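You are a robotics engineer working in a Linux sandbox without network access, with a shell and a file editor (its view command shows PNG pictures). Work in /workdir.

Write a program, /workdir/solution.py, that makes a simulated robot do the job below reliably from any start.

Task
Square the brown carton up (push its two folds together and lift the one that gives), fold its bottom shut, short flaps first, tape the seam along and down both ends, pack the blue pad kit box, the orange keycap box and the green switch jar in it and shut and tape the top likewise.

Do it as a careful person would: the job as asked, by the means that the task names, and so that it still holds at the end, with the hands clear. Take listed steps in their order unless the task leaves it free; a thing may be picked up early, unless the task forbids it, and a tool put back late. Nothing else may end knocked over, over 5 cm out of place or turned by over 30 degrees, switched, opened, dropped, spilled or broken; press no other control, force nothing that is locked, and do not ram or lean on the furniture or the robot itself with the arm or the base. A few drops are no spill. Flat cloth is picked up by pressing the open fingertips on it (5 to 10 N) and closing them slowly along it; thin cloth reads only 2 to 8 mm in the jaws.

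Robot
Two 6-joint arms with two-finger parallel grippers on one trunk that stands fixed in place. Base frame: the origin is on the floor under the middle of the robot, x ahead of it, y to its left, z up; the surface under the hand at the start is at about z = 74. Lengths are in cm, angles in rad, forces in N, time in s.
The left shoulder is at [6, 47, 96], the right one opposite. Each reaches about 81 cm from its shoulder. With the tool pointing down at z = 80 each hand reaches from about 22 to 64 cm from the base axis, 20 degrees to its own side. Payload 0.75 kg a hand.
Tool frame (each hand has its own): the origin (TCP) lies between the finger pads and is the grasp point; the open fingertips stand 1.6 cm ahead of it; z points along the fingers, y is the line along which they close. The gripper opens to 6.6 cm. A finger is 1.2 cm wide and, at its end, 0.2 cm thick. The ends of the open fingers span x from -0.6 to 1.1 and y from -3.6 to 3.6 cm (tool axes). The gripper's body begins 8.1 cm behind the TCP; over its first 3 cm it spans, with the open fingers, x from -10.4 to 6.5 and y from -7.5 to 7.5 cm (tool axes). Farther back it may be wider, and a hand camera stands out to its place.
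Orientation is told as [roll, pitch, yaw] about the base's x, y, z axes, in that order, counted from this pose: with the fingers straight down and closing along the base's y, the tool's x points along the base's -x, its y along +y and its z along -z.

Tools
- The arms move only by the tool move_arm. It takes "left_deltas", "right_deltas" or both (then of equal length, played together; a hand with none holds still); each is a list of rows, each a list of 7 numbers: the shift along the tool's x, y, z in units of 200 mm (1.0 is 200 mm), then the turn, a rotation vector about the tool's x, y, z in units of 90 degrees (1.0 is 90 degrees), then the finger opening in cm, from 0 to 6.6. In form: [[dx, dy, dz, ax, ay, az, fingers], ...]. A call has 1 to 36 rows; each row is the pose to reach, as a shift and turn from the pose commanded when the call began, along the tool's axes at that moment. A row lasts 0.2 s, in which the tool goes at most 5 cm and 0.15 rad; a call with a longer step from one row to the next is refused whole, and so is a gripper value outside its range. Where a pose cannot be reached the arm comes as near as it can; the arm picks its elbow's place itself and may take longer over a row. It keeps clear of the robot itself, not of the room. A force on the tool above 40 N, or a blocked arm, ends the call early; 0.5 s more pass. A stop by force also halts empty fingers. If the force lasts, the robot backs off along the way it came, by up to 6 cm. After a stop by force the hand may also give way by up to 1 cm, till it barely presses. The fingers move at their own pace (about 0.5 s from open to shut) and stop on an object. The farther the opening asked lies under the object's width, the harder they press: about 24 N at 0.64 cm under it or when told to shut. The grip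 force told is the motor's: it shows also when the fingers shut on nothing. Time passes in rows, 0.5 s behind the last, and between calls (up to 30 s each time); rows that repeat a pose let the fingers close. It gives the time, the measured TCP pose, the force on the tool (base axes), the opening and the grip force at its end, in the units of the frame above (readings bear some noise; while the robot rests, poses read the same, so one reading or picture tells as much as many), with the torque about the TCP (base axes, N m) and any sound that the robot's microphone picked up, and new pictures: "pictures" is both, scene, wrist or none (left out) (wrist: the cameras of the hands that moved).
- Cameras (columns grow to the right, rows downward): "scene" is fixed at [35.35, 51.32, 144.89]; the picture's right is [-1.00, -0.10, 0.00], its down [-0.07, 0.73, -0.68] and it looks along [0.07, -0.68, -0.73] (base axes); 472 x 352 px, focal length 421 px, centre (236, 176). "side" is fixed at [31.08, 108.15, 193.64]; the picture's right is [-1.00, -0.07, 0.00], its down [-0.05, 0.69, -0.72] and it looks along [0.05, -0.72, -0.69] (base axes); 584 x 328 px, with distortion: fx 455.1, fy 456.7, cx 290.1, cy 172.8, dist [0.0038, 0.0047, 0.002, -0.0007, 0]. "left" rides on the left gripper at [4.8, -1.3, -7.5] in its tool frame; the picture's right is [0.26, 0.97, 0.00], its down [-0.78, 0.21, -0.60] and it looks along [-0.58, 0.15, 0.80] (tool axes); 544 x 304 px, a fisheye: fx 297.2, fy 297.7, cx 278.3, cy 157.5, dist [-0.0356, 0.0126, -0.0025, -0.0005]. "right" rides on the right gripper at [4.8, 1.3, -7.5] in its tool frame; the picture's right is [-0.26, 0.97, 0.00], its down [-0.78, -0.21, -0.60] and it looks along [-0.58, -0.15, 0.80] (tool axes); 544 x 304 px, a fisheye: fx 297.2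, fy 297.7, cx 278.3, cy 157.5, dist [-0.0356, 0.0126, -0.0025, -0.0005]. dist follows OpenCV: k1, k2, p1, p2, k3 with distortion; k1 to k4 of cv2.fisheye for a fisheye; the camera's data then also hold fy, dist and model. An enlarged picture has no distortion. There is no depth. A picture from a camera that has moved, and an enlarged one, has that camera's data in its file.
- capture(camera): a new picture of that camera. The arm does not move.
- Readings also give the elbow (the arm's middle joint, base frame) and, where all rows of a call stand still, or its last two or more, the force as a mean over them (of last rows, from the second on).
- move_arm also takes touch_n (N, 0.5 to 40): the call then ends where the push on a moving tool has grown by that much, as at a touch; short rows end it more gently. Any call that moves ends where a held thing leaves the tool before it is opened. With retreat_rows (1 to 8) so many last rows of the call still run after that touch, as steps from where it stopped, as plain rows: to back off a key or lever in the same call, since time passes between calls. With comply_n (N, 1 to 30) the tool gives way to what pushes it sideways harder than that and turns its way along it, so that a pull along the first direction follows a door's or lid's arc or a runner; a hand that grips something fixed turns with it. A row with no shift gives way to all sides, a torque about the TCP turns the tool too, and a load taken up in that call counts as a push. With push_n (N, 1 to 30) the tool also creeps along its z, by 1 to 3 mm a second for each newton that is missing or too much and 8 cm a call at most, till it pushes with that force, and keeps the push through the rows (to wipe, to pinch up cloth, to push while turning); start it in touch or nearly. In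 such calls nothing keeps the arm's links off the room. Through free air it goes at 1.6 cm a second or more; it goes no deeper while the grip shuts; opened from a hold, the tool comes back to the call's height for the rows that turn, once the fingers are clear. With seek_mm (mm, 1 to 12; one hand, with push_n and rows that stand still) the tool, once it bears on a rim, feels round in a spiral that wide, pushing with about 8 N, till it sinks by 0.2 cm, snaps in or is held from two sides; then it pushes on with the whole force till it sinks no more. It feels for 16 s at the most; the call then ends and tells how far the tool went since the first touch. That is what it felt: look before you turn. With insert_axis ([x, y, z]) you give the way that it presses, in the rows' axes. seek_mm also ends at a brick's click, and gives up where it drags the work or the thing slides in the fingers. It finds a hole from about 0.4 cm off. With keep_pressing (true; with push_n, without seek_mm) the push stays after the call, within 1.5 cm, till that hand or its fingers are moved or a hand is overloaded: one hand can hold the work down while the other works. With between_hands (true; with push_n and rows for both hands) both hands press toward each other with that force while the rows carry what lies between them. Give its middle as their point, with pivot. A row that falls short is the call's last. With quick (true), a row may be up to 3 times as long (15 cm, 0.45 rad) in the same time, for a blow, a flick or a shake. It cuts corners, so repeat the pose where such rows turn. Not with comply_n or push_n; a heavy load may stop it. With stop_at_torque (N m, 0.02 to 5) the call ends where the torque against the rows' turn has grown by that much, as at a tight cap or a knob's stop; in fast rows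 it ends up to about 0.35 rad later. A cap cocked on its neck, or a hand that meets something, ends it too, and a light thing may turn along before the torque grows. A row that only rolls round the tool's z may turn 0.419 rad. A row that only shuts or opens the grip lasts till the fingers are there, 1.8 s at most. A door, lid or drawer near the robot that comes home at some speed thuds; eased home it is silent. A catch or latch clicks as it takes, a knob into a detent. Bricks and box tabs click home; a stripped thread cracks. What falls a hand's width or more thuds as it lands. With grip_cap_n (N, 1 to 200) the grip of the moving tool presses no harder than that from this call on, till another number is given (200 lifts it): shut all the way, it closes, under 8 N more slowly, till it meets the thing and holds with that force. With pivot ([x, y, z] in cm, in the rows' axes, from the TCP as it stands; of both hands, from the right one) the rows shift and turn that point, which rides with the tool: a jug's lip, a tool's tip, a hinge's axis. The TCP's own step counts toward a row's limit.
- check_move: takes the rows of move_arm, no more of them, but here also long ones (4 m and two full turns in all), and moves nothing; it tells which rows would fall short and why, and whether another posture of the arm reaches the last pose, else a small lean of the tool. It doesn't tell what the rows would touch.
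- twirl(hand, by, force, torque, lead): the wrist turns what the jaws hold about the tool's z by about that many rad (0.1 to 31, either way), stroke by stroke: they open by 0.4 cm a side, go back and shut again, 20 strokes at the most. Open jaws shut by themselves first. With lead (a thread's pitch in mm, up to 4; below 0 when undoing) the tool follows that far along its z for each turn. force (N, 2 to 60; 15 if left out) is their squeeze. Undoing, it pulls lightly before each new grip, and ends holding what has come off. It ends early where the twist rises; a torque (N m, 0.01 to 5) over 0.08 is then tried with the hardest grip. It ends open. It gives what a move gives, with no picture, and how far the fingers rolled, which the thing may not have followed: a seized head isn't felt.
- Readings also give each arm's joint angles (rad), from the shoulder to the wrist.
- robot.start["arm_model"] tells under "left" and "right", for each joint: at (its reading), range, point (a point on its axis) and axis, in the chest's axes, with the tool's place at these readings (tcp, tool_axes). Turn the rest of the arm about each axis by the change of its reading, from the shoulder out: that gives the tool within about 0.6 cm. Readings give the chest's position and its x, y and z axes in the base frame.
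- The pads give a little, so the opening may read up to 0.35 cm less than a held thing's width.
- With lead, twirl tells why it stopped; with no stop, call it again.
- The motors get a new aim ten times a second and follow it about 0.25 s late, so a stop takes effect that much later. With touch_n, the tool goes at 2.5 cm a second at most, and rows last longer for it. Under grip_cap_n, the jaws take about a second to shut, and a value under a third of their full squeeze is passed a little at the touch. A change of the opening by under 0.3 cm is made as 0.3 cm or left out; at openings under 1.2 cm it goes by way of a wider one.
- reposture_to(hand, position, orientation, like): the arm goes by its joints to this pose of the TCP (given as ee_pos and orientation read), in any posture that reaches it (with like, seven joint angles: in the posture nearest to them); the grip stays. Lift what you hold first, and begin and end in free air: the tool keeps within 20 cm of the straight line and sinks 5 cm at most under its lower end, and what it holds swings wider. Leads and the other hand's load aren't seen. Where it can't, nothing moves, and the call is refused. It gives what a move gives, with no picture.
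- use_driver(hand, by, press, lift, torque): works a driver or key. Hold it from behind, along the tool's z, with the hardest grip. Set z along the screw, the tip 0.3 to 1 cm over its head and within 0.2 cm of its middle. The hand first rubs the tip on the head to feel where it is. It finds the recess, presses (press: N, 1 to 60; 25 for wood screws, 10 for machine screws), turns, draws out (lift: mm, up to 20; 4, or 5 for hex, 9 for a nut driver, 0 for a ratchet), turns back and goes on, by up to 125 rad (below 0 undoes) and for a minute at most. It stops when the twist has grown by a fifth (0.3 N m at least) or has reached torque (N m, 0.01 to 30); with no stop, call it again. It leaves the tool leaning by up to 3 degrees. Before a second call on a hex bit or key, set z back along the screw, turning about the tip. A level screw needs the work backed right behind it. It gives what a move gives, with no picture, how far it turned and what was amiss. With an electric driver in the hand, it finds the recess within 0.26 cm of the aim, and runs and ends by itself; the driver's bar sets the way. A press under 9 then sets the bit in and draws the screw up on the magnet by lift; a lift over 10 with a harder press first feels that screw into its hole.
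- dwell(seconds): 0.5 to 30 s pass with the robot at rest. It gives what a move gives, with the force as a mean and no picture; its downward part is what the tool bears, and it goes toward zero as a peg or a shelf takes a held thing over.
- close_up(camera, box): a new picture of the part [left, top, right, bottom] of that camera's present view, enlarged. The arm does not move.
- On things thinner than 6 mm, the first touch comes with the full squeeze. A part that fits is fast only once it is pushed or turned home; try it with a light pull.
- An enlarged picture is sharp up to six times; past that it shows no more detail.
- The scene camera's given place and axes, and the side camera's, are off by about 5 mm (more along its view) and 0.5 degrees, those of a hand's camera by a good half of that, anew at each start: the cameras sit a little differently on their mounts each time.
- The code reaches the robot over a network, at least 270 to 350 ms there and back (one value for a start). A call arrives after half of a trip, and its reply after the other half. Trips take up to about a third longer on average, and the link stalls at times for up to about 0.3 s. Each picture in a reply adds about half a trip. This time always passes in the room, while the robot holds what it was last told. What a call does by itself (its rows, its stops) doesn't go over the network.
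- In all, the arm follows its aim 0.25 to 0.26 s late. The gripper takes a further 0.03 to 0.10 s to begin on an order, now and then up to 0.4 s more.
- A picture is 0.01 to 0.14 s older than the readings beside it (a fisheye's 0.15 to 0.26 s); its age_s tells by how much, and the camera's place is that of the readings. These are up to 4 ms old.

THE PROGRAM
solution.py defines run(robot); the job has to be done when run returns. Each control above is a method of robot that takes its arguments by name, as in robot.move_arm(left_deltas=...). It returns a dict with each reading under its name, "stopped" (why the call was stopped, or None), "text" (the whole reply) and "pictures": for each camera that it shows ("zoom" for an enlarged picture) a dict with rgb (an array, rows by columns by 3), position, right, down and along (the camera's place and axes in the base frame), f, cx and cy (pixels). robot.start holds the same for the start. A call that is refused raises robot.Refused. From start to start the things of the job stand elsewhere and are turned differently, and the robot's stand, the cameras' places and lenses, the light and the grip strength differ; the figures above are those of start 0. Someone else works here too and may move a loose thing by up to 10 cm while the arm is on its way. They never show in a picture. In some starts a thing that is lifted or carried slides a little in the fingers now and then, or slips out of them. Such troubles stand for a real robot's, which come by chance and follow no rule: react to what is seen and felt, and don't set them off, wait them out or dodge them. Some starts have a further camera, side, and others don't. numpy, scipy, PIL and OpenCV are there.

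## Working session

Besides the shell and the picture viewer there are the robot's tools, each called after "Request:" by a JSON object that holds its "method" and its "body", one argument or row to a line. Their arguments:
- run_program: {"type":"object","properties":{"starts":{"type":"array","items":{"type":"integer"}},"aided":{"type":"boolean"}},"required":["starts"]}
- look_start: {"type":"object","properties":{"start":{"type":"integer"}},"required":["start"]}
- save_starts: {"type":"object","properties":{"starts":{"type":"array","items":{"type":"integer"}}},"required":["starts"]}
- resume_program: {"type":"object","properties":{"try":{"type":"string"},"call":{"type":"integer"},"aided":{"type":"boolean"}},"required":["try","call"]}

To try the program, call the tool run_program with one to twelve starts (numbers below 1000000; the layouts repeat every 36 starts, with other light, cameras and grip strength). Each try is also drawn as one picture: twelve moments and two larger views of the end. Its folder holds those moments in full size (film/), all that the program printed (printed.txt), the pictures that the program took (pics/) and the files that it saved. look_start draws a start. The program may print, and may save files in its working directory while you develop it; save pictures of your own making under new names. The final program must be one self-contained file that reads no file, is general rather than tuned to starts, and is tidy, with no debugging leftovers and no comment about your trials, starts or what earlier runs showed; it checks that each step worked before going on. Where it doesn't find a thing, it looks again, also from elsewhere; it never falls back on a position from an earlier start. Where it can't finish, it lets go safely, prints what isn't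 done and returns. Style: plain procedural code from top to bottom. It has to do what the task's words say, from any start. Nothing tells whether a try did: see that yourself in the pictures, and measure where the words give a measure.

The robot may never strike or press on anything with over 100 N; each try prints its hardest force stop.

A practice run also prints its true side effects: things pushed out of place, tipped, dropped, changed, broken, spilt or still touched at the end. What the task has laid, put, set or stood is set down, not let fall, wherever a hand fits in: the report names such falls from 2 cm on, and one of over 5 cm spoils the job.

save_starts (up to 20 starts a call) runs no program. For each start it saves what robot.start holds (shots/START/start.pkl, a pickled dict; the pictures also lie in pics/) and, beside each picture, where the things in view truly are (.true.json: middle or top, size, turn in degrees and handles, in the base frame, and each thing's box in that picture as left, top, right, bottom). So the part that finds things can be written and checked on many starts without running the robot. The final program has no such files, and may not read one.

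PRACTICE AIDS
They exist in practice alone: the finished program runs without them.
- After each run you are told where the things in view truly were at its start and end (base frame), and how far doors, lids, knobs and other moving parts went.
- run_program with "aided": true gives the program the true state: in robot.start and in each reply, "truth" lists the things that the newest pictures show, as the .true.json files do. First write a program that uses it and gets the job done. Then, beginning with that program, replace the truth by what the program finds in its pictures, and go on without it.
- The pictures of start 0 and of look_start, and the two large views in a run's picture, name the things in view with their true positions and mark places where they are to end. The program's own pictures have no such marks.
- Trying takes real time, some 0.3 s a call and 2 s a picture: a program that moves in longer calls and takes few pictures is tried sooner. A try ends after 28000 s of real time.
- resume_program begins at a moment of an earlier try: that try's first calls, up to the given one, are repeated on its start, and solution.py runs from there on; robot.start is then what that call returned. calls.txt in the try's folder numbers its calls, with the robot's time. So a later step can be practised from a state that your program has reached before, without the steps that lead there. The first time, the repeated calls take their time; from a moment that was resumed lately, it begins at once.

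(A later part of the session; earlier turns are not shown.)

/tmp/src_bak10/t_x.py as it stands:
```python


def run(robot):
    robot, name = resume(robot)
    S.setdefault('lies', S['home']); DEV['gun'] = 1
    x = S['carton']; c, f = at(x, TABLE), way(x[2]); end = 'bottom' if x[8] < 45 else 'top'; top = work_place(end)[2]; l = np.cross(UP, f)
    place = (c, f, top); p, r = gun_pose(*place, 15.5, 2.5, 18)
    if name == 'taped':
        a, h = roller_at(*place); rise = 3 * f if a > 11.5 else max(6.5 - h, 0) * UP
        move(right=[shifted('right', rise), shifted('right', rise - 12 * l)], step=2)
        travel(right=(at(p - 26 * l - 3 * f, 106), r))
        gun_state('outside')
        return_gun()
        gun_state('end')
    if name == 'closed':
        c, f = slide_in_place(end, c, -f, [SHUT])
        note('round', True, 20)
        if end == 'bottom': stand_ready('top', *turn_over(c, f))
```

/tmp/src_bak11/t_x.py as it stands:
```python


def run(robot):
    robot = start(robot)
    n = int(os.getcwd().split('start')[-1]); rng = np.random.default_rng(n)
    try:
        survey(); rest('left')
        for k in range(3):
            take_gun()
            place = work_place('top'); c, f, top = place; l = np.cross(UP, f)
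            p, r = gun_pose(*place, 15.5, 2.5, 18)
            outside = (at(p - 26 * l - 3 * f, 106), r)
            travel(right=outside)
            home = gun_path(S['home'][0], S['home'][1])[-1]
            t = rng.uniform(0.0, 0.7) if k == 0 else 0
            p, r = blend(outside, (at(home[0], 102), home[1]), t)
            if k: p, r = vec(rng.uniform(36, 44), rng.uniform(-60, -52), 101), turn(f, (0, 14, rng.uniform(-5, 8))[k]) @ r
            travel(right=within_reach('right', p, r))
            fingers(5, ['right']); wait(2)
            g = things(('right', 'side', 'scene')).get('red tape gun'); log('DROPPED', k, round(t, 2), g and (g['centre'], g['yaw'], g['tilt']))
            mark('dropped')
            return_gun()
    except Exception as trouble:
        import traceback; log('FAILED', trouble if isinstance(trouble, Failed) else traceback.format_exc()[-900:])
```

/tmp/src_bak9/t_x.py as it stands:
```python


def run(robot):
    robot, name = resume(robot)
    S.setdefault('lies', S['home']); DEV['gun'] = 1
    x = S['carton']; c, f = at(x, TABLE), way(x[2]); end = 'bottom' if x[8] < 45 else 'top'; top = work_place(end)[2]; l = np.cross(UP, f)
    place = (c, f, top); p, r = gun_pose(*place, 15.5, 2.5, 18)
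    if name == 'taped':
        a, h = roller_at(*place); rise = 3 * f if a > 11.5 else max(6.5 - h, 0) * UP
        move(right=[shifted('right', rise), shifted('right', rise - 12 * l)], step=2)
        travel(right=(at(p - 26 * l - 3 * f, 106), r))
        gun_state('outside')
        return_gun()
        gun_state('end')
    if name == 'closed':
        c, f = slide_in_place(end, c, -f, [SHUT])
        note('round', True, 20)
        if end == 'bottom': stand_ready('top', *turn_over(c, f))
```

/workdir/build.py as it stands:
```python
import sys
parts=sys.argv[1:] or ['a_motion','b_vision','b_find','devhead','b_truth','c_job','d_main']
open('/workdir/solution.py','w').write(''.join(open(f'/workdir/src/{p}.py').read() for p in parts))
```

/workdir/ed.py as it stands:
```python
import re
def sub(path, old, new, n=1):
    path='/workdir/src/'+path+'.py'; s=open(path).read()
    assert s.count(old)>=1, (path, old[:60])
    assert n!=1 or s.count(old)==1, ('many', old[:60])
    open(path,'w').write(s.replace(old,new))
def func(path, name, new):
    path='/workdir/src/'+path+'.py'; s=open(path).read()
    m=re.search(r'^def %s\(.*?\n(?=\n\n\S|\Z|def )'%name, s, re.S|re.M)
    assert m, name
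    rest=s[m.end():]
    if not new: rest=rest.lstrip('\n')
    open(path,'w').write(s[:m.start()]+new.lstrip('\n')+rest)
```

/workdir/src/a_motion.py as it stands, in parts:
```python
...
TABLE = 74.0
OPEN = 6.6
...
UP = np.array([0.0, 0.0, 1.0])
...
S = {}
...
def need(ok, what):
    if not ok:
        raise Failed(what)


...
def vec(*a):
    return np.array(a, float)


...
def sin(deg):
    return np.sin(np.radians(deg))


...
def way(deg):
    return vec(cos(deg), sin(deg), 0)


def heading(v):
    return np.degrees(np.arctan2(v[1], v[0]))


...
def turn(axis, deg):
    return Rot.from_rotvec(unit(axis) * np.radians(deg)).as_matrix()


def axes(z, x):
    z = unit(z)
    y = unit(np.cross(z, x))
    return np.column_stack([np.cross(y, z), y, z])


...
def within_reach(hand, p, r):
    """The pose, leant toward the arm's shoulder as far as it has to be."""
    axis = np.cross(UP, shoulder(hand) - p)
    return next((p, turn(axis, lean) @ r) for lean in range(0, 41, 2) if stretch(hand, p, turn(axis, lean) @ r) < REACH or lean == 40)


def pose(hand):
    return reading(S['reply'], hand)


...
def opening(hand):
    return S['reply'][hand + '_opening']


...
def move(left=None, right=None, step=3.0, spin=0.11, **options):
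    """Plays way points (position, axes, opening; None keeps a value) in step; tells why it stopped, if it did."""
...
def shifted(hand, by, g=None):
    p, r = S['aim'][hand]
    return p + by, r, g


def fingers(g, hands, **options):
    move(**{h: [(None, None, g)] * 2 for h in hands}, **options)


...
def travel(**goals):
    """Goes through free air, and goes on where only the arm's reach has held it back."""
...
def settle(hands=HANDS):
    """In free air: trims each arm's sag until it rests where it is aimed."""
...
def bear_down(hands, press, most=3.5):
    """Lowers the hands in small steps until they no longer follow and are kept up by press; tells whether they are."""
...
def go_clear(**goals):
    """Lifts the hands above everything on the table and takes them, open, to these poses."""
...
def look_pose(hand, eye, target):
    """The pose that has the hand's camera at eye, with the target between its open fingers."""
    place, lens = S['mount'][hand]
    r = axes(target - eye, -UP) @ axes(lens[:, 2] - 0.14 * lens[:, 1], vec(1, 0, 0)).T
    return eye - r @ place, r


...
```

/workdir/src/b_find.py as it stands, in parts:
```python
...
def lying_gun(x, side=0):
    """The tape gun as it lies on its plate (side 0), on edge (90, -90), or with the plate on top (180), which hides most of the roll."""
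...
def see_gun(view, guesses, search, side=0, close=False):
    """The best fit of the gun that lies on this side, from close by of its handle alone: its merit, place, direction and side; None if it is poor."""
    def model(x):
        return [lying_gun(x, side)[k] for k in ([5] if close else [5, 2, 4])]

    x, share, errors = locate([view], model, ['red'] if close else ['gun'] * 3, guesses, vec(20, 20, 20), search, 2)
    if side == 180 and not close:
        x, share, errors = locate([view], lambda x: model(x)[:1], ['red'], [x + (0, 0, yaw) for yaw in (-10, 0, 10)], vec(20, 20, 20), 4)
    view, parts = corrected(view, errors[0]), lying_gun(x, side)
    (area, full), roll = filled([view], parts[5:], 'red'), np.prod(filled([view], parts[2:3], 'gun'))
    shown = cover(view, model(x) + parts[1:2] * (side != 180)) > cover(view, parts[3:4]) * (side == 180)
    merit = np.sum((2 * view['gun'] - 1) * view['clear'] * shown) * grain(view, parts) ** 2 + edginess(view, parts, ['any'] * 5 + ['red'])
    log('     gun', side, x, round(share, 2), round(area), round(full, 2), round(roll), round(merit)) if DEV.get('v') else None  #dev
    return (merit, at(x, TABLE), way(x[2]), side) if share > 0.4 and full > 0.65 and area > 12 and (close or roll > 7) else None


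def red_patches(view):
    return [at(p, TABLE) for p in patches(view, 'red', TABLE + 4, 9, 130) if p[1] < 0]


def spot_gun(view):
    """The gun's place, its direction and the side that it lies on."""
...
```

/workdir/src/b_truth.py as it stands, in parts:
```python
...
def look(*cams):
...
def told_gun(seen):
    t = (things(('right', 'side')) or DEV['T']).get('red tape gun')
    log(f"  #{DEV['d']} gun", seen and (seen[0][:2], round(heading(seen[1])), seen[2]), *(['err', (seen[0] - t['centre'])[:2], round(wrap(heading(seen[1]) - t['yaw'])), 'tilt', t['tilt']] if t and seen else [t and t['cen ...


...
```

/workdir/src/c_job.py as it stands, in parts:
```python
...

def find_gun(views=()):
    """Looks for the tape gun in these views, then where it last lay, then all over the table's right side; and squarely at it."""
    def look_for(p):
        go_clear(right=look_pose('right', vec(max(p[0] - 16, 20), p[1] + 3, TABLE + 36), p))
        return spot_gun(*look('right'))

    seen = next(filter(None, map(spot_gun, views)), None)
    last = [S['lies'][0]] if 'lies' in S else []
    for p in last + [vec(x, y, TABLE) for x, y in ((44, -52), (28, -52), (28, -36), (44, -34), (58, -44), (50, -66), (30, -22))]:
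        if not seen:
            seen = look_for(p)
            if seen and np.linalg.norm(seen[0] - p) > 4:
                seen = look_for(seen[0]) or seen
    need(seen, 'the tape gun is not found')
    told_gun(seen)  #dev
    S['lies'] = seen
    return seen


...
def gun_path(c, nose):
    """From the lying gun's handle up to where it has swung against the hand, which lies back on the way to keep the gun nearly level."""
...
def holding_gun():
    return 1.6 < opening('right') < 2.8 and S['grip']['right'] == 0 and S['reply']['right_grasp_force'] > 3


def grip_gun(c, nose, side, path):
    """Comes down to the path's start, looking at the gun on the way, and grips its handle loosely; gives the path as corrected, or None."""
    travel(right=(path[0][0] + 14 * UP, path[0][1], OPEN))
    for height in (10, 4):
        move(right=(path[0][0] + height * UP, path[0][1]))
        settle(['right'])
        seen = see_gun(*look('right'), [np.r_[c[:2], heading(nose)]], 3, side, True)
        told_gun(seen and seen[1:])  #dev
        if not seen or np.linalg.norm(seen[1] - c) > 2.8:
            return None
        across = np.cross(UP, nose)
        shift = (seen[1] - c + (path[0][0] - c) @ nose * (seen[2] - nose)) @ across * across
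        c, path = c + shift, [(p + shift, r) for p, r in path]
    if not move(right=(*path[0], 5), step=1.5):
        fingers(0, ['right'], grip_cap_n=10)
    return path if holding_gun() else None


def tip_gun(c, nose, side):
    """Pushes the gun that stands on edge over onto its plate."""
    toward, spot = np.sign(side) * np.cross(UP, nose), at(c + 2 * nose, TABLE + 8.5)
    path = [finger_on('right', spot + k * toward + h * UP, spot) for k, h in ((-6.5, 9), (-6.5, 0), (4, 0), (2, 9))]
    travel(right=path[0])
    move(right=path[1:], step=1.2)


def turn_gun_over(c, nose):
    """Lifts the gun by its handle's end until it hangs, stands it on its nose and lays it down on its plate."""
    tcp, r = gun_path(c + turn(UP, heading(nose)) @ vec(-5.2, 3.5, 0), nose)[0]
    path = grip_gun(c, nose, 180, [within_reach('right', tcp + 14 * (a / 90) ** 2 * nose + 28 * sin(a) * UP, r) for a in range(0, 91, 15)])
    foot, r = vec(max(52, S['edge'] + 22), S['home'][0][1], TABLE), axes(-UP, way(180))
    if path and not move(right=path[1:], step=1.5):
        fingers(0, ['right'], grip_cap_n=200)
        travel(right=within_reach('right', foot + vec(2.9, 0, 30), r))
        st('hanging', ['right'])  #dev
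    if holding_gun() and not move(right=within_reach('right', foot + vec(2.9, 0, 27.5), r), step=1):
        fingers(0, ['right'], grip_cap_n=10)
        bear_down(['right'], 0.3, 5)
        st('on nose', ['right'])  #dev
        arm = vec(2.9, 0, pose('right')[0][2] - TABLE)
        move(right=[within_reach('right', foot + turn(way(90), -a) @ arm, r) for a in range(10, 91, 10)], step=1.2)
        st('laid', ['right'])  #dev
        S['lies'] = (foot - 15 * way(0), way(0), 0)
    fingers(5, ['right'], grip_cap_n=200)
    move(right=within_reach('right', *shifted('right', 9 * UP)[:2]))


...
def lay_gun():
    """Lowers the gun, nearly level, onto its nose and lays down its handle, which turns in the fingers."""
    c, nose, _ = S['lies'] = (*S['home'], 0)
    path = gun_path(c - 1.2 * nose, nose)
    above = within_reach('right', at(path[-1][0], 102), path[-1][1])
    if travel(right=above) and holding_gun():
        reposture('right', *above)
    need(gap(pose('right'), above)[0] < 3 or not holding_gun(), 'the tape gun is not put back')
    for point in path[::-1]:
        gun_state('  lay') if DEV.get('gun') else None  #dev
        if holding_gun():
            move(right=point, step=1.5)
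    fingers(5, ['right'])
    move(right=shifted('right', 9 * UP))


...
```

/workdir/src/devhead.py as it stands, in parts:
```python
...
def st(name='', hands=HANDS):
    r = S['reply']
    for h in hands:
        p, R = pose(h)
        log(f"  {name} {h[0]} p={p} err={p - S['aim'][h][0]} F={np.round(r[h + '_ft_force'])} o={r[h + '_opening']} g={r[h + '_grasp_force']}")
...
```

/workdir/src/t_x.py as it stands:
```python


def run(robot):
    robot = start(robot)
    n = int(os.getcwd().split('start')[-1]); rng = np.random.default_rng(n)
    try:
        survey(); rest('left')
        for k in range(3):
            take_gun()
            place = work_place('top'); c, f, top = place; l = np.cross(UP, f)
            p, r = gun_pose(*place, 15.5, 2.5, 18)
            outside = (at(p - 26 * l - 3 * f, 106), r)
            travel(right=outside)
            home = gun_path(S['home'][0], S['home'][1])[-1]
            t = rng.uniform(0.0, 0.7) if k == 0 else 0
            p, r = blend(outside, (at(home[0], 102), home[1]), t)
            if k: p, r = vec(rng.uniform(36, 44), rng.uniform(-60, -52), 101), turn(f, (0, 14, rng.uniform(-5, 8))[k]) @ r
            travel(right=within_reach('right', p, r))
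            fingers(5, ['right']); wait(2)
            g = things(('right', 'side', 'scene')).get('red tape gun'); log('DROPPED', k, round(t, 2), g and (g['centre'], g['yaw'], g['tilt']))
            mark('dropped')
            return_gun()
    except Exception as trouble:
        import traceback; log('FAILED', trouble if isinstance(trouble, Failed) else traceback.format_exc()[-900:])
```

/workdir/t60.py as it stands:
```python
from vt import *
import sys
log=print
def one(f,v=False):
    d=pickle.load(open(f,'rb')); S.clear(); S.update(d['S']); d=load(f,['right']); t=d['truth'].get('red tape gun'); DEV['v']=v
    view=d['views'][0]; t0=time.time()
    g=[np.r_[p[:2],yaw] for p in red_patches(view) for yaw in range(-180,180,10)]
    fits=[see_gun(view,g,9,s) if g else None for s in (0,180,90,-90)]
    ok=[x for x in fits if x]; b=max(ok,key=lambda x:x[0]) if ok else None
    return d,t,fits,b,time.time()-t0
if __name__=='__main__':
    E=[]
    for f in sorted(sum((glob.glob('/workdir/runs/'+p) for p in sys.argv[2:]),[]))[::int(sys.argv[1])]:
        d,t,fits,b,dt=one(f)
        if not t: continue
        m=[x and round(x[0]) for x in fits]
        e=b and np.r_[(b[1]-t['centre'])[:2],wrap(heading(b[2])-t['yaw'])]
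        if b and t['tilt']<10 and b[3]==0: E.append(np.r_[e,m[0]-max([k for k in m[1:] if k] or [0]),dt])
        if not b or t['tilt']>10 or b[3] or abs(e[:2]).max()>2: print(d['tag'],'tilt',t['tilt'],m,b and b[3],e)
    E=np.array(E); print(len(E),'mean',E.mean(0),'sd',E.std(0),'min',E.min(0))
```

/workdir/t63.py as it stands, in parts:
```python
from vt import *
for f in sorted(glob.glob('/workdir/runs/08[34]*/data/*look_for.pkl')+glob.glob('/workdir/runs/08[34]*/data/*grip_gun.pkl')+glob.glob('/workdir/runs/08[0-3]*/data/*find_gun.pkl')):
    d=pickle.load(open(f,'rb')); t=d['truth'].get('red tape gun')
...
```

```bash
cd /workdir && export OMP_NUM_THREADS=1 OPENBLAS_NUM_THREADS=1 && cat > e1.py <<'E'
from ed import *
sub('b_find','full > 0.65 and area > 12','full > 0.58 and area > 12')
func('c_job','find_gun','''
def find_gun(views=()):
    """Looks for the tape gun in these views, then where it last lay, then all over the table's right side, turning to whatever is red."""
    seen = next(filter(None, map(spot_gun, views)), None)
    last = [S['lies'][0]] if 'lies' in S else []
    for p in last + [vec(x, y, TABLE) for x, y in ((44, -52), (28, -52), (28, -36), (44, -34), (58, -44), (50, -66), (30, -22))]:
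        for _ in range(0 if seen else 3):
            go_clear(right=look_pose('right', vec(np.clip(p[0] - 16, 20, 38), p[1] + 3, TABLE + 36), p))
            view, = look('right')
            seen, before = spot_gun(view) or seen, p
            p = seen[0] if seen else np.mean(red_patches(view) or [p], 0)
            if np.linalg.norm(p - before) < 4:
                break
    need(seen, 'the tape gun is not found')
    told_gun(seen)  #dev
    S['lies'] = seen
    return seen
''')
func('c_job','grip_gun','''
def grip_gun(c, nose, side, path):
    """Comes down to the path's start, looking at the gun on the way, and grips its handle loosely; gives the path as corrected, or None."""
    travel(right=(path[0][0] + 14 * UP, path[0][1], OPEN))
    slack = 4.5 if side else 3
    for height in (10, 4):
        move(right=(path[0][0] + height * UP, path[0][1]))
        settle(['right'])
        seen = see_gun(*look('right'), [np.r_[c[:2], heading(nose)]], slack, side, True)
        told_gun(seen and seen[1:])  #dev
        if not seen or np.linalg.norm(seen[1] - c) > slack - 0.2:
            return None
        across = np.cross(UP, nose)
        shift = (seen[1] - c + (path[0][0] - c) @ nose * (seen[2] - nose)) @ across * across
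        c, path = c + shift, [(p + shift, r) for p, r in path]
    if not move(right=(*path[0], 5 + abs(sin(side))), step=1.5):
        fingers(0, ['right'], grip_cap_n=10)
    return path if 1.6 < opening('right') < 3.8 else None


def release_gun():
    fingers(5.5, ['right'], grip_cap_n=200)
    move(right=within_reach('right', *shifted('right', 9 * UP)[:2]))
''')
func('c_job','tip_gun','''
def tip_gun(c, nose, side):
    """Takes the gun that stands on edge by its handle and tips it over onto its plate."""
    tcp, r = lying_gun(np.r_[c[:2], heading(nose)], side)[5].mean(0) + 0.6 * UP, gun_path(c, nose)[0][1]
    path = grip_gun(c, nose, side, [within_reach('right', tcp + a / 25 * UP, turn(nose, -a * sin(side)) @ r) for a in (0, 25, 50)])
    if path:
        fingers(0, ['right'], grip_cap_n=200)
        move(right=path[1:], step=1.5)
        st('tipped', ['right'])  #dev
    release_gun()
''')
func('c_job','turn_gun_over','''
def turn_gun_over(c, nose):
    """Lifts the gun by its handle's end until it hangs, stands it on its nose and lays it down on its plate."""
    tcp, r = gun_path(c + turn(UP, heading(nose)) @ vec(-5.2, 3.5, 0), nose)[0]
    path = grip_gun(c, nose, 180, [within_reach('right', tcp + 14 * (a / 90) ** 2 * nose + 28 * sin(a) * UP, r) for a in range(0, 91, 15)])
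    foot, r = vec(max(52, S['edge'] + 22), S['home'][0][1], TABLE), axes(-UP, way(180))
    if path and not move(right=path[1:], step=1.5):
        fingers(0, ['right'], grip_cap_n=200)
        travel(right=within_reach('right', foot + vec(2.9, 0, 30), r))
        st('hanging', ['right'])  #dev
    if holding_gun():
        bear_down(['right'], 0.8, 9)
        st('on nose', ['right'])  #dev
        arm = vec(2.9, 0, pose('right')[0][2] - TABLE)
        move(right=[within_reach('right', foot + arm, r)] * 4, grip_cap_n=10)
        move(right=[within_reach('right', foot + turn(way(90), -a) @ arm + max(a - 50, 0) / 7 * way(0), r) for a in range(10, 91, 10)], step=1.2)
        st('laid', ['right'])  #dev
        S['lies'] = (foot - 10 * way(0), way(0), 0)
    release_gun()
''')
sub('c_job','''    fingers(5, ['right'])
    move(right=shifted('right', 9 * UP))
''','''    release_gun()
''')
E
PYTHONPATH=. python3 e1.py; python3 t60.py 12 '08[23]*/data/*_find_gun.pkl' '08[23]*/data/02_survey.pkl' 2>&1 | tail -15
```

```text
169 46_find_gun tilt 90 [None, None, 151, 235] -90 [ 0.5 -0.2 -1.1]
177 92_find_gun tilt 176 [None, None, None, None] None None
18 mean [ -0.3   0.    0.2 202.8   5.8] sd [ 0.4  0.6  0.7 10.7  0.3] min [ -1.3  -1.   -1.2 178.    5.3]
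```

```bash
cd /workdir && sed -i "s/t = rng.uniform(0.0, 0.7) if k == 0 else 0/t = rng.uniform(0.0, 0.7) if k != 1 else 0/; s/if k: p, r = vec(rng.uniform(36, 44), rng.uniform(-60, -52), 101), turn(f, (0, 14, rng.uniform(-5, 8))\[k\]) @ r/if k == 1: p, r = vec(rng.uniform(36, 44), rng.uniform(-52, -44), 101), turn(f, 14) @ r/" src/t_x.py && grep -n "rng" src/t_x.py && python3 build.py a_motion b_vision b_find devhead b_truth c_job t_x
```

```text
5:    n = int(os.getcwd().split('start')[-1]); rng = np.random.default_rng(n)
15:            t = rng.uniform(0.0, 0.7) if k != 1 else 0
17:            if k == 1: p, r = vec(rng.uniform(36, 44), rng.uniform(-52, -44), 101), turn(f, 14) @ r
```

Request:
{"method": "run_program", "body": {
  "starts": [165,170,172,173,176,177,174],
  "aided": true
}}

```text
start 165: the program ran to its end; ended at 777 s after 492 calls; force stops 1, the hardest at 50 N; side effects: none; picture: runs/085_start165/film.png
truly, at the start (base frame, cm): brown carton middle [32.3, -5.3, 74.2], turned -89.0 degrees; blue pad kit box middle [26.2, 12.6, 75.9], turned 170.0 degrees; brown carton inside top [27.8, -5.4, 81.8], turned -89.0 degrees; orange keycap box middle [40.6, 23.0, 75.3], turned -61.0 degrees; green switch jar middle [50.3, 14.0, 76.2], turned -90.0 degrees; brown carton back top flap middle [41.3, -20.2, 75.1], turned to 0.0 degrees (shut 90.0, open 0.0); brown carton back wall middle [32.5, -20.3, 75.1], turned to 178.0 degrees (shut 90.0, open 0.0); brown carton front top flap middle [41.1, -5.2, 74.2], turned to 0.0 degrees (shut 90.0, open 0.0); brown carton back bottom flap middle [23.6, -20.4, 75.1], turned to 0.0 degrees (shut 90.0, open 0.0); brown carton left top flap middle [40.7, -1.7, 74.8], turned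 to 0.0 degrees (shut 90.0, open 0.0); brown carton left wall middle [32.2, -1.8, 74.8], turned to 2.0 degrees (shut 90.0, open 0.0); brown carton front bottom flap middle [23.4, -5.5, 74.2], turned to 0.0 degrees (shut 90.0, open 0.0); brown carton left bottom flap middle [23.7, -1.9, 74.8], turned to 0.0 degrees (shut 90.0, open 0.0); leaflet middle [68.3, -15.0, 87.3], turned -90.0 degrees; green plug middle [38.4, 43.5, 74.5], turned -90.0 degrees; red tape gun middle [39.3, -47.0, 76.9], turned -10.0 degrees
truly, at the end (base frame, cm): brown carton middle [28.5, -3.4, 74.2], turned -88.0 degrees; blue pad kit box middle [26.2, 12.6, 75.9], turned 170.0 degrees; brown carton inside top [24.0, -3.6, 81.8], turned -88.0 degrees; orange keycap box middle [40.6, 23.0, 75.3], turned -61.0 degrees; green switch jar middle [50.3, 14.0, 76.2], turned -90.0 degrees; red tape gun middle [38.7, -48.2, 76.9], turned -17.0 degrees; brown carton right wall middle [29.2, -21.9, 74.4], turned to 2.0 degrees (shut 90.0, open 0.0); brown carton right bottom flap middle [20.7, -22.2, 74.4], turned to 0.1 degrees (shut 90.0, open 0.0); brown carton right top flap middle [37.7, -21.6, 74.4], turned to -0.0 degrees (shut 90.0, open 0.0); brown carton back wall middle [29.1, -18.4, 75.1], turned to 178.0 degrees (shut 90.0, open 0.0); green plug middle [38.4, 43.5, 74.5], turned -90.0 degrees; brown carton back bottom flap middle [20.2, -18.7, 75.1], turned to 0.1 degrees (shut 90.0, open 0.0); brown carton back top flap middle [37.9, -18.1, 75.1], turned to 0.4 degrees (shut 90.0, open 0.0); green cable middle [28.8, 48.5, 74.3]; brown carton left wall middle [28.4, 0.1, 74.8], turned to 2.0 degrees (shut 90.0, open 0.0); brown carton left bottom flap middle [19.9, -0.2, 74.8], turned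 to 0.2 degrees (shut 90.0, open 0.0)
truly, parts that move: brown carton back top flap turns from 90 (shut) to 0 (open) degrees: 0 at the start, 0 to 0.4 on the way, 0.4 at the end; brown carton back wall turns from 90 (shut) to 0 (open) degrees: 178 at the start, 178 to 178 on the way, 178 at the end; brown carton front top flap turns from 90 (shut) to 0 (open) degrees: 0 at the start, 0 to 0 on the way, 0 at the end; brown carton back bottom flap turns from 90 (shut) to 0 (open) degrees: 0 at the start, 0 to 0.1 on the way, 0.1 at the end; brown carton left top flap turns from 90 (shut) to 0 (open) degrees: 0 at the start, 0 to 0.2 on the way, 0.2 at the end; brown carton left wall turns from 90 (shut) to 0 (open) degrees: 2 at the start, 2 to 2 on the way, 2 at the end; brown carton front bottom flap turns from 90 (shut) to 0 (open) degrees: 0 at the start, 0 to 0 on the way, 0 at the end; brown carton left bottom flap turns from 90 (shut) to 0 (open) degrees: 0 at the start, 0 to 0.2 on the way, 0.2 at the end

start 170: the program ran to its end; ended at 744 s after 446 calls; force stops 0; side effects: none; picture: runs/085_start170/film.png
truly, at the start (base frame, cm): brown carton middle [33.5, -1.1, 74.2], turned -70.0 degrees; blue pad kit box middle [27.6, 18.2, 75.9], turned 156.0 degrees; brown carton inside top [29.3, -2.6, 81.8], turned -70.0 degrees; orange keycap box middle [39.3, 23.5, 75.3], turned -93.0 degrees; green switch jar middle [46.9, 19.3, 76.2], turned -95.0 degrees; brown carton front bottom flap middle [25.1, -4.1, 74.2], turned to 0.0 degrees (shut 90.0, open 0.0); brown carton left bottom flap middle [24.3, -0.7, 74.8], turned to 0.0 degrees (shut 90.0, open 0.0); brown carton back bottom flap middle [30.3, -18.2, 75.1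], turned to 0.0 degrees (shut 90.0, open 0.0); brown carton left wall middle [32.3, 2.2, 74.8], turned to 2.0 degrees (shut 90.0, open 0.0); brown carton back wall middle [38.6, -15.2, 75.1], turned to 178.0 degrees (shut 90.0, open 0.0); brown carton right bottom flap middle [31.8, -21.4, 74.4], turned to -0.0 degrees (shut 90.0, open 0.0); brown carton right wall middle [39.8, -18.5, 74.4], turned to 2.0 degrees (shut 90.0, open 0.0); green plug middle [38.4, 48.5, 74.5], turned -90.0 degrees; brown carton left top flap middle [40.3, 5.1, 74.8], turned to 0.0 degrees (shut 90.0, open 0.0); brown carton front top flap middle [41.8, 2.0, 74.2], turned to 0.0 degrees (shut 90.0, open 0.0); brown carton back top flap middle [47.0, -12.1, 75.1], turned to 0.0 degrees (shut 90.0, open 0.0)
truly, at the end (base frame, cm): brown carton middle [33.6, -0.2, 74.2], turned -70.0 degrees; blue pad kit box middle [27.6, 18.2, 75.9], turned 156.0 degrees; brown carton inside top [29.4, -1.8, 81.8], turned -70.0 degrees; orange keycap box middle [39.3, 23.5, 75.3], turned -93.0 degrees; green switch jar middle [46.9, 19.3, 76.2], turned -95.0 degrees; red tape gun middle [33.1, -39.2, 76.7], turned 9.0 degrees; brown carton right bottom flap middle [31.9, -20.5, 74.5], turned to 0.3 degrees (shut 90.0, open 0.0); brown carton back bottom flap middle [30.4, -17.4, 75.1], turned to 0.1 degrees (shut 90.0, open 0.0); brown carton right wall middle [39.9, -17.6, 74.4], turned to 2.0 degrees (shut 90.0, open 0.0); brown carton back wall middle [38.7, -14.3, 75.1], turned to 178.0 degrees (shut 90.0, open 0.0); green plug middle [38.4, 48.5, 74.5], turned -90.0 degrees; brown carton left wall middle [32.3, 3.1, 74.8], turned to 2.0 degrees (shut 90.0, open 0.0); brown carton left top flap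 middle [40.3, 6.0, 74.8], turned to -0.2 degrees (shut 90.0, open 0.0); green cable middle [28.8, 53.5, 74.3]; brown carton left bottom flap middle [24.4, 0.2, 74.8], turned to -0.1 degrees (shut 90.0, open 0.0); brown carton right top flap middle [47.9, -14.7, 74.5], turned to 0.2 degrees (shut 90.0, open 0.0)
truly, parts that move: brown carton front bottom flap turns from 90 (shut) to 0 (open) degrees: 0 at the start, 0 to 0.5 on the way, 0.5 at the end; brown carton left bottom flap turns from 90 (shut) to 0 (open) degrees: 0 at the start, -0.1 to 0 on the way, -0.1 at the end; brown carton back bottom flap turns from 90 (shut) to 0 (open) degrees: 0 at the start, 0 to 0.1 on the way, 0.1 at the end; brown carton left wall turns from 90 (shut) to 0 (open) degrees: 2 at the start, 2 to 2 on the way, 2 at the end; brown carton back wall turns from 90 (shut) to 0 (open) degrees: 178 at the start, 178 to 178 on the way, 178 at the end; brown carton right bottom flap turns from 90 (shut) to 0 (open) degrees: -0 at the start, -0 to 0.3 on the way, 0.3 at the end; brown carton right wall turns from 90 (shut) to 0 (open) degrees: 2 at the start, 2 to 2 on the way, 2 at the end; brown carton left top flap turns from 90 (shut) to 0 (open) degrees: 0 at the start, -0.2 to 0 on the way, -0.2 at the end

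start 172: the program ran to its end; ended at 1015 s after 673 calls; force stops 2, the hardest at 53 N; side effects: none; picture: runs/085_start172/film.png
truly, at the start (base frame, cm): brown carton middle [46.4, -6.2, 74.2], turned -106.0 degrees; blue pad kit box middle [32.9, 18.1, 75.9], turned 38.0 degrees; brown carton inside top [42.1, -5.0, 81.8], turned -106.0 degrees; orange keycap box middle [46.5, 24.4, 75.3], turned -93.0 degrees; green switch jar middle [55.3, 18.2, 76.2], turned -100.0 degrees; brown carton back bottom flap middle [33.8, -18.3, 75.1], turned to 0.0 degrees (shut 90.0, open 0.0); brown carton right bottom flap middle [33.2, -21.7, 74.4], turned to -0.0 degrees (shut 90.0, open 0.0); brown carton front bottom flap middle [37.8, -3.8, 74.2], turned to 0.0 degrees (shut 90.0, open 0.0); brown carton back wall middle [42.3, -20.7, 75.1], turned to 178.0 degrees (shut 90.0, open 0.0); brown carton left bottom flap middle [39.2, -0.6, 74.8], turned to 0.0 degrees (shut 90.0, open 0.0); brown carton right wall middle [41.4, -24.1, 74.4], turned to 2.0 degrees (shut 90.0, open 0.0); brown carton left wall middle [47.3, -2.9, 74.8], turned to 2.0 degrees (shut 90.0, open 0.0); brown carton back top flap middle [50.9, -23.1, 75.1], turned to 0.0 degrees (shut 90.0, open 0.0); brown carton right top flap middle [49.5, -26.4, 74.4], turned to -0.0 degrees (shut 90.0, open 0.0); brown carton front top flap middle [54.9, -8.7, 74.2], turned to 0.0 degrees (shut 90.0, open 0.0); brown carton left top flap middle [55.5, -5.2, 74.8], turned to 0.0 degrees (shut 90.0, open 0.0)
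truly, at the end (base frame, cm): brown carton middle [44.3, -4.4, 74.2], turned -99.0 degrees; blue pad kit box middle [32.9, 18.1, 75.9], turned 38.0 degrees; brown carton inside top [39.9, -3.7, 81.8], turned -99.0 degrees; orange keycap box middle [46.5, 24.4, 75.3], turned -93.0 degrees; green switch jar middle [55.3, 18.2, 76.2], turned -100.0 degrees; brown carton back wall middle [41.8, -19.2, 75.1], turned to 178.0 degrees (shut 90.0, open 0.0); brown carton back top flap middle [50.6, -20.7, 75.1], turned to 0.4 degrees (shut 90.0, open 0.0); brown carton right wall middle [41.2, -22.7, 74.4], turned to 2.0 degrees (shut 90.0, open 0.0); brown carton right top flap middle [49.6, -24.1, 74.4], turned to -0.0 degrees (shut 90.0, open 0.0); brown carton back bottom flap middle [33.0, -17.8, 75.1], turned to -0.1 degrees (shut 90.0, open 0.0); brown carton right bottom flap middle [32.9, -21.3, 74.5], turned to 0.2 degrees (shut 90.0, open 0.0); red tape gun middle [62.5, -20.5, 76.7], turned -98.0 degrees; brown carton front top flap middle [53.0, -5.9, 74.2], turned to 0.0 degrees (shut 90.0, open 0.0); brown carton left wall middle [44.8, -1.0, 74.8], turned to 2.0 degrees (shut 90.0, open 0.0); brown carton front bottom flap middle [35.5, -3.0, 74.2], turned to 0.1 degrees (shut 90.0, open 0.0); brown carton left top flap middle [53.2, -2.4, 74.8], turned to 0.4 degrees (shut 90.0, open 0.0)
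truly, parts that move: brown carton back bottom flap turns from 90 (shut) to 0 (open) degrees: 0 at the start, -0.1 to 0.4 on the way, -0.1 at the end; brown carton right bottom flap turns from 90 (shut) to 0 (open) degrees: -0 at the start, -0 to 0.2 on the way, 0.2 at the end; brown carton front bottom flap turns from 90 (shut) to 0 (open) degrees: 0 at the start, 0 to 0.1 on the way, 0.1 at the end; brown carton back wall turns from 90 (shut) to 0 (open) degrees: 178 at the start, 178 to 178 on the way, 178 at the end; brown carton left bottom flap turns from 90 (shut) to 0 (open) degrees: 0 at the start, 0 to 0.4 on the way, 0.1 at the end; brown carton right wall turns from 90 (shut) to 0 (open) degrees: 2 at the start, 2 to 2 on the way, 2 at the end; brown carton left wall turns from 90 (shut) to 0 (open) degrees: 2 at the start, 2 to 2 on the way, 2 at the end; brown carton back top flap turns from 90 (shut) to 0 (open) degrees: 0 at the start, 0 to 0.5 on the way, 0.4 at the end

start 173: the program ran to its end; ended at 589 s after 392 calls; force stops 0; side effects: none; picture: runs/085_start173/film.png
truly, at the start (base frame, cm): brown carton middle [43.1, 2.8, 74.2], turned -86.0 degrees; blue pad kit box middle [25.8, 18.1, 75.9], turned -99.0 degrees; brown carton inside top [38.6, 2.4, 81.8], turned -86.0 degrees; orange keycap box middle [39.2, 25.6, 75.3], turned -46.0 degrees; green switch jar middle [51.8, 18.8, 76.2], turned -100.0 degrees; brown carton back bottom flap middle [35.3, -12.8, 75.1], turned to 0.0 degrees (shut 90.0, open 0.0); brown carton front bottom flap middle [34.2, 2.1, 74.2], turned to 0.0 degrees (shut 90.0, open 0.0); brown carton left bottom flap middle [34.4, 5.7, 74.8], turned to 0.0 degrees (shut 90.0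, open 0.0); brown carton back wall middle [44.2, -12.2, 75.1], turned to 178.0 degrees (shut 90.0, open 0.0); brown carton right bottom flap middle [36.0, -16.3, 74.4], turned to -0.0 degrees (shut 90.0, open 0.0); brown carton left wall middle [42.8, 6.3, 74.8], turned to 2.0 degrees (shut 90.0, open 0.0); brown carton right wall middle [44.5, -15.7, 74.4], turned to 2.0 degrees (shut 90.0, open 0.0); brown carton back top flap middle [53.1, -11.5, 75.1], turned to 0.0 degrees (shut 90.0, open 0.0); brown carton front top flap middle [52.0, 3.4, 74.2], turned to 0.0 degrees (shut 90.0, open 0.0); brown carton left top flap middle [51.3, 6.9, 74.8], turned to 0.0 degrees (shut 90.0, open 0.0); brown carton right top flap middle [52.9, -15.1, 74.4], turned to -0.0 degrees (shut 90.0, open 0.0)
truly, at the end (base frame, cm): brown carton middle [43.1, 5.0, 74.2], turned -90.0 degrees; blue pad kit box middle [25.8, 18.1, 75.9], turned -99.0 degrees; brown carton inside top [38.6, 5.0, 81.9], turned -90.0 degrees; orange keycap box middle [39.2, 25.6, 75.3], turned -46.0 degrees; green switch jar middle [51.8, 18.8, 76.2], turned -100.0 degrees; red tape gun middle [49.0, -45.9, 76.9], turned -15.0 degrees; brown carton left bottom flap middle [34.6, 8.5, 74.8], turned to -0.0 degrees (shut 90.0, open 0.0); green plug middle [38.4, 48.5, 74.5], turned -90.0 degrees; brown carton front bottom flap middle [34.2, 5.0, 74.2], turned to 0.2 degrees (shut 90.0, open 0.0); brown carton left wall middle [43.1, 8.5, 74.8], turned to 2.0 degrees (shut 90.0, open 0.0); brown carton right bottom flap middle [34.5, -13.5, 74.5], turned to 0.4 degrees (shut 90.0, open 0.0); brown carton right wall middle [43.0, -13.6, 74.4], turned to 2.0 degrees (shut 90.0, open 0.0); green cable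 middle [28.8, 53.5, 74.3]; brown carton right top flap middle [51.5, -13.6, 74.4], turned to -0.3 degrees (shut 90.0, open 0.0); brown carton back bottom flap middle [34.1, -10.0, 75.1], turned to -0.1 degrees (shut 90.0, open 0.0); brown carton back wall middle [43.0, -10.0, 75.1], turned to 178.0 degrees (shut 90.0, open 0.0)
truly, parts that move: brown carton back bottom flap turns from 90 (shut) to 0 (open) degrees: 0 at the start, -0.1 to 0.3 on the way, -0.1 at the end; brown carton front bottom flap turns from 90 (shut) to 0 (open) degrees: 0 at the start, 0 to 0.2 on the way, 0.2 at the end; brown carton left bottom flap turns from 90 (shut) to 0 (open) degrees: 0 at the start, 0 to 0 on the way, -0 at the end; brown carton back wall turns from 90 (shut) to 0 (open) degrees: 178 at the start, 178 to 178 on the way, 178 at the end; brown carton right bottom flap turns from 90 (shut) to 0 (open) degrees: -0 at the start, -0 to 0.4 on the way, 0.4 at the end; brown carton left wall turns from 90 (shut) to 0 (open) degrees: 2 at the start, 2 to 2 on the way, 2 at the end; brown carton right wall turns from 90 (shut) to 0 (open) degrees: 2 at the start, 2 to 2 on the way, 2 at the end; brown carton back top flap turns from 90 (shut) to 0 (open) degrees: 0 at the start, 0 to 0.8 on the way, 0.8 at the end

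start 176: the program ran to its end; ended at 1273 s after 813 calls; force stops 0; side effects: none; picture: runs/085_start176/film.png
truly, at the start (base frame, cm): brown carton middle [37.3, -4.0, 74.2], turned -90.0 degrees; blue pad kit box middle [28.5, 14.5, 75.9], turned 125.0 degrees; brown carton inside top [32.8, -4.0, 81.8], turned -90.0 degrees; orange keycap box middle [40.9, 19.8, 75.3], turned 77.0 degrees; green switch jar middle [50.3, 19.0, 76.2], turned -90.0 degrees; brown carton back wall middle [37.3, -19.0, 75.1], turned to 178.0 degrees (shut 90.0, open 0.0); brown carton back bottom flap middle [28.4, -19.0, 75.1], turned to 0.0 degrees (shut 90.0, open 0.0); brown carton front bottom flap middle [28.4, -4.0, 74.2], turned to 0.0 degrees (shut 90.0, open 0.0); brown carton right bottom flap middle [28.8, -22.5, 74.4], turned to -0.0 degrees (shut 90.0, open 0.0); brown carton right wall middle [37.3, -22.5, 74.4], turned to 2.0 degrees (shut 90.0, open 0.0); brown carton left bottom flap middle [28.8, -0.5, 74.8], turned to 0.0 degrees (shut 90.0, open 0.0); brown carton left wall middle [37.3, -0.5, 74.8], turned to 2.0 degrees (shut 90.0, open 0.0); brown carton back top flap middle [46.2, -19.0, 75.1], turned to 0.0 degrees (shut 90.0, open 0.0); brown carton front top flap middle [46.2, -4.0, 74.2], turned to 0.0 degrees (shut 90.0, open 0.0); brown carton right top flap middle [45.8, -22.5, 74.4], turned to -0.0 degrees (shut 90.0, open 0.0); brown carton left top flap middle [45.8, -0.5, 74.8], turned to 0.0 degrees (shut 90.0, open 0.0)
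truly, at the end (base frame, cm): blue pad kit box middle [28.5, 14.8, 75.9], turned 126.0 degrees; brown carton inside top [31.8, -2.8, 81.8], turned -88.0 degrees; orange keycap box middle [40.9, 19.8, 75.3], turned 77.0 degrees; green switch jar middle [50.3, 19.0, 76.2], turned -90.0 degrees; red tape gun middle [25.7, -45.1, 76.7], turned 76.0 degrees; brown carton right bottom flap middle [28.5, -21.5, 74.4], turned to 0.1 degrees (shut 90.0, open 0.0); brown carton back bottom flap middle [28.0, -18.0, 75.1], turned to 0.3 degrees (shut 90.0, open 0.0); brown carton back wall middle [36.8, -17.6, 75.1], turned to 178.0 degrees (shut 90.0, open 0.0); green plug middle [38.4, 48.5, 74.5], turned -90.0 degrees; brown carton left bottom flap middle [27.6, 0.5, 74.8], turned to 0.1 degrees (shut 90.0, open 0.0); green cable middle [28.8, 53.5, 74.3]; brown carton back top flap middle [45.7, -17.3, 75.1], turned to -0.0 degrees (shut 90.0, open 0.0); brown carton left wall middle [36.1, 0.9, 74.8], turned to 2.0 degrees (shut 90.0, open 0.0)
truly, parts that move: brown carton back wall turns from 90 (shut) to 0 (open) degrees: 178 at the start, 178 to 178 on the way, 178 at the end; brown carton back bottom flap turns from 90 (shut) to 0 (open) degrees: 0 at the start, -0.6 to 0.3 on the way, 0.3 at the end; brown carton front bottom flap turns from 90 (shut) to 0 (open) degrees: 0 at the start, 0 to 0.2 on the way, 0.2 at the end; brown carton right bottom flap turns from 90 (shut) to 0 (open) degrees: -0 at the start, -0 to 0.8 on the way, 0.1 at the end; brown carton right wall turns from 90 (shut) to 0 (open) degrees: 2 at the start, 2 to 2 on the way, 2 at the end; brown carton left bottom flap turns from 90 (shut) to 0 (open) degrees: 0 at the start, 0 to 0.1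 on the way, 0.1 at the end; brown carton left wall turns from 90 (shut) to 0 (open) degrees: 2 at the start, 2 to 2 on the way, 2 at the end; brown carton back top flap turns from 90 (shut) to 0 (open) degrees: 0 at the start, 0 to 0.3 on the way, -0 at the end

start 177: the program ran to its end; ended at 395 s after 269 calls; force stops 0; side effects: none; picture: runs/085_start177/film.png
truly, at the start (base frame, cm): brown carton middle [33.3, -21.9, 74.2], turned -76.0 degrees; blue pad kit box middle [29.8, 1.4, 75.9], turned -56.0 degrees; brown carton inside top [29.0, -23.0, 81.8], turned -76.0 degrees; orange keycap box middle [41.6, 10.8, 75.3], turned -94.0 degrees; green switch jar middle [50.8, 4.1, 76.2], turned -76.0 degrees; brown carton back wall middle [37.0, -36.4, 75.1], turned to 178.0 degrees (shut 90.0, open 0.0); brown carton back bottom flap middle [28.3, -38.6, 75.1], turned to 0.0 degrees (shut 90.0, open 0.0); brown carton back top flap middle [45.6, -34.2, 75.1], turned to 0.0 degrees (shut 90.0, open 0.0); brown carton left wall middle [32.4, -18.5, 74.8], turned to 2.0 degrees (shut 90.0, open 0.0); brown carton front bottom flap middle [24.7, -24.0, 74.2], turned to 0.0 degrees (shut 90.0, open 0.0); brown carton left bottom flap middle [24.2, -20.5, 74.8], turned to 0.0 degrees (shut 90.0, open 0.0); brown carton front top flap middle [41.9, -19.7, 74.2], turned to 0.0 degrees (shut 90.0, open 0.0); brown carton left top flap middle [40.7, -16.4, 74.8], turned to 0.0 degrees (shut 90.0, open 0.0); red tape gun middle [43.3, -58.6, 76.9], turned -9.0 degrees; leaflet middle [68.4, -23.3, 87.3], turned -75.0 degrees; green plug middle [38.4, 33.5, 74.5], turned -90.0 degrees
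truly, at the end (base frame, cm): brown carton middle [33.7, -20.8, 74.2], turned -79.0 degrees; blue pad kit box middle [29.8, 1.4, 75.9], turned -56.0 degrees; brown carton inside top [29.3, -21.7, 81.8], turned -79.0 degrees; orange keycap box middle [41.6, 10.8, 75.3], turned -94.0 degrees; green switch jar middle [50.8, 4.1, 76.2], turned -76.0 degrees; brown carton left bottom flap middle [24.6, -19.1, 74.8], turned to 0.2 degrees (shut 90.0, open 0.0); brown carton front bottom flap middle [25.0, -22.6, 74.2], turned to 0.1 degrees (shut 90.0, open 0.0); brown carton left wall middle [33.0, -17.4, 74.8], turned to 2.0 degrees (shut 90.0, open 0.0); brown carton back bottom flap middle [27.9, -37.3, 75.1], turned to 0.0 degrees (shut 90.0, open 0.0); brown carton left top flap middle [41.3, -15.7, 74.8], turned to -0.1 degrees (shut 90.0, open 0.0); brown carton front top flap middle [42.4, -19.1, 74.2], turned to 0.1 degrees (shut 90.0, open 0.0); brown carton back wall middle [36.7, -35.5, 75.1], turned to 178.0 degrees (shut 90.0, open 0.0); green cable middle [28.8, 38.5, 74.3]; green plug middle [38.4, 33.5, 74.5], turned -90.0 degrees; brown carton back top flap middle [45.4, -33.8, 75.1], turned to 0.3 degrees (shut 90.0, open 0.0); green plug middle [38.4, 43.5, 74.5], turned -90.0 degrees
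truly, parts that move: brown carton back wall turns from 90 (shut) to 0 (open) degrees: 178 at the start, 178 to 178 on the way, 178 at the end; brown carton back bottom flap turns from 90 (shut) to 0 (open) degrees: 0 at the start, 0 to 0 on the way, 0 at the end; brown carton back top flap turns from 90 (shut) to 0 (open) degrees: 0 at the start, 0 to 0.6 on the way, 0.3 at the end; brown carton left wall turns from 90 (shut) to 0 (open) degrees: 2 at the start, 2 to 2 on the way, 2 at the end; brown carton front bottom flap turns from 90 (shut) to 0 (open) degrees: 0 at the start, 0 to 0.3 on the way, 0.1 at the end; brown carton left bottom flap turns from 90 (shut) to 0 (open) degrees: 0 at the start, 0 to 0.2 on the way, 0.2 at the end; brown carton front top flap turns from 90 (shut) to 0 (open) degrees: 0 at the start, 0 to 0.2 on the way, 0.1 at the end; brown carton left top flap turns from 90 (shut) to 0 (open) degrees: 0 at the start, -0.4 to 0 on the way, -0.1 at the end

start 174: the program ran to its end; ended at 408 s after 264 calls; force stops 0; side effects: tape gun on the floor; picture: runs/085_start174/film.png
truly, at the start (base frame, cm): brown carton middle [47.3, -14.0, 74.2], turned -90.0 degrees; blue pad kit box middle [35.4, 10.1, 75.9], turned 87.0 degrees; brown carton inside top [42.8, -14.0, 81.8], turned -90.0 degrees; orange keycap box middle [49.8, 11.0, 75.3], turned -90.0 degrees; green switch jar middle [60.3, 9.0, 76.2], turned -90.0 degrees; brown carton back bottom flap middle [38.4, -29.0, 75.1], turned to 0.0 degrees (shut 90.0, open 0.0); brown carton front bottom flap middle [38.4, -14.0, 74.2], turned to 0.0 degrees (shut 90.0, open 0.0); brown carton left bottom flap middle [38.8, -10.5, 74.8], turned to 0.0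 degrees (shut 90.0, open 0.0); brown carton right bottom flap middle [38.8, -32.5, 74.4], turned to -0.0 degrees (shut 90.0, open 0.0); brown carton back wall middle [47.3, -29.0, 75.1], turned to 178.0 degrees (shut 90.0, open 0.0); brown carton left wall middle [47.3, -10.5, 74.8], turned to 2.0 degrees (shut 90.0, open 0.0); brown carton right wall middle [47.3, -32.5, 74.4], turned to 2.0 degrees (shut 90.0, open 0.0); brown carton back top flap middle [56.2, -29.0, 75.1], turned to 0.0 degrees (shut 90.0, open 0.0); brown carton front top flap middle [56.2, -14.0, 74.2], turned to 0.0 degrees (shut 90.0, open 0.0); brown carton left top flap middle [55.8, -10.5, 74.8], turned to 0.0 degrees (shut 90.0, open 0.0); brown carton right top flap middle [55.8, -32.5, 74.4], turned to -0.0 degrees (shut 90.0, open 0.0)
truly, at the end (base frame, cm): brown carton middle [45.8, -7.2, 74.2], turned -87.0 degrees; blue pad kit box middle [35.4, 10.1, 75.9], turned 87.0 degrees; brown carton inside top [41.4, -7.4, 81.8], turned -87.0 degrees; orange keycap box middle [49.8, 11.0, 75.3], turned -90.0 degrees; green switch jar middle [60.3, 9.0, 76.2], turned -90.0 degrees; brown carton back bottom flap middle [37.7, -22.6, 75.2], turned to -1.0 degrees (shut 90.0, open 0.0); brown carton right bottom flap middle [38.2, -26.1, 74.5], turned to 0.9 degrees (shut 90.0, open 0.0); brown carton front bottom flap middle [37.0, -7.6, 74.2], turned to 0.2 degrees (shut 90.0, open 0.0); brown carton left bottom flap middle [37.2, -4.1, 74.8], turned to 0.2 degrees (shut 90.0, open 0.0); brown carton back wall middle [46.5, -22.2, 75.1], turned to 178.0 degrees (shut 90.0, open 0.0); brown carton right wall middle [46.7, -25.7, 74.4], turned to 2.0 degrees (shut 90.0, open 0.0); brown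 carton left wall middle [45.7, -3.7, 74.8], turned to 2.0 degrees (shut 90.0, open 0.0); green cable middle [38.8, 43.5, 74.3]; brown carton back top flap middle [55.4, -21.8, 75.1], turned to 0.4 degrees (shut 90.0, open 0.0); green plug middle [48.4, 38.5, 74.5], turned -90.0 degrees; brown carton right top flap middle [55.2, -25.3, 74.4], turned to 0.0 degrees (shut 90.0, open 0.0)
truly, parts that move: brown carton back bottom flap turns from 90 (shut) to 0 (open) degrees: 0 at the start, -1 to 0.4 on the way, -1 at the end; brown carton front bottom flap turns from 90 (shut) to 0 (open) degrees: 0 at the start, 0 to 0.2 on the way, 0.2 at the end; brown carton left bottom flap turns from 90 (shut) to 0 (open) degrees: 0 at the start, 0 to 0.2 on the way, 0.2 at the end; brown carton right bottom flap turns from 90 (shut) to 0 (open) degrees: -0 at the start, -0 to 0.9 on the way, 0.9 at the end; brown carton back wall turns from 90 (shut) to 0 (open) degrees: 178 at the start, 178 to 178 on the way, 178 at the end; brown carton left wall turns from 90 (shut) to 0 (open) degrees: 2 at the start, 2 to 2 on the way, 2 at the end; brown carton right wall turns from 90 (shut) to 0 (open) degrees: 2 at the start, 2 to 2 on the way, 2 at the end; brown carton back top flap turns from 90 (shut) to 0 (open) degrees: 0 at the start, 0 to 0.5 on the way, 0.4 at the end
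```

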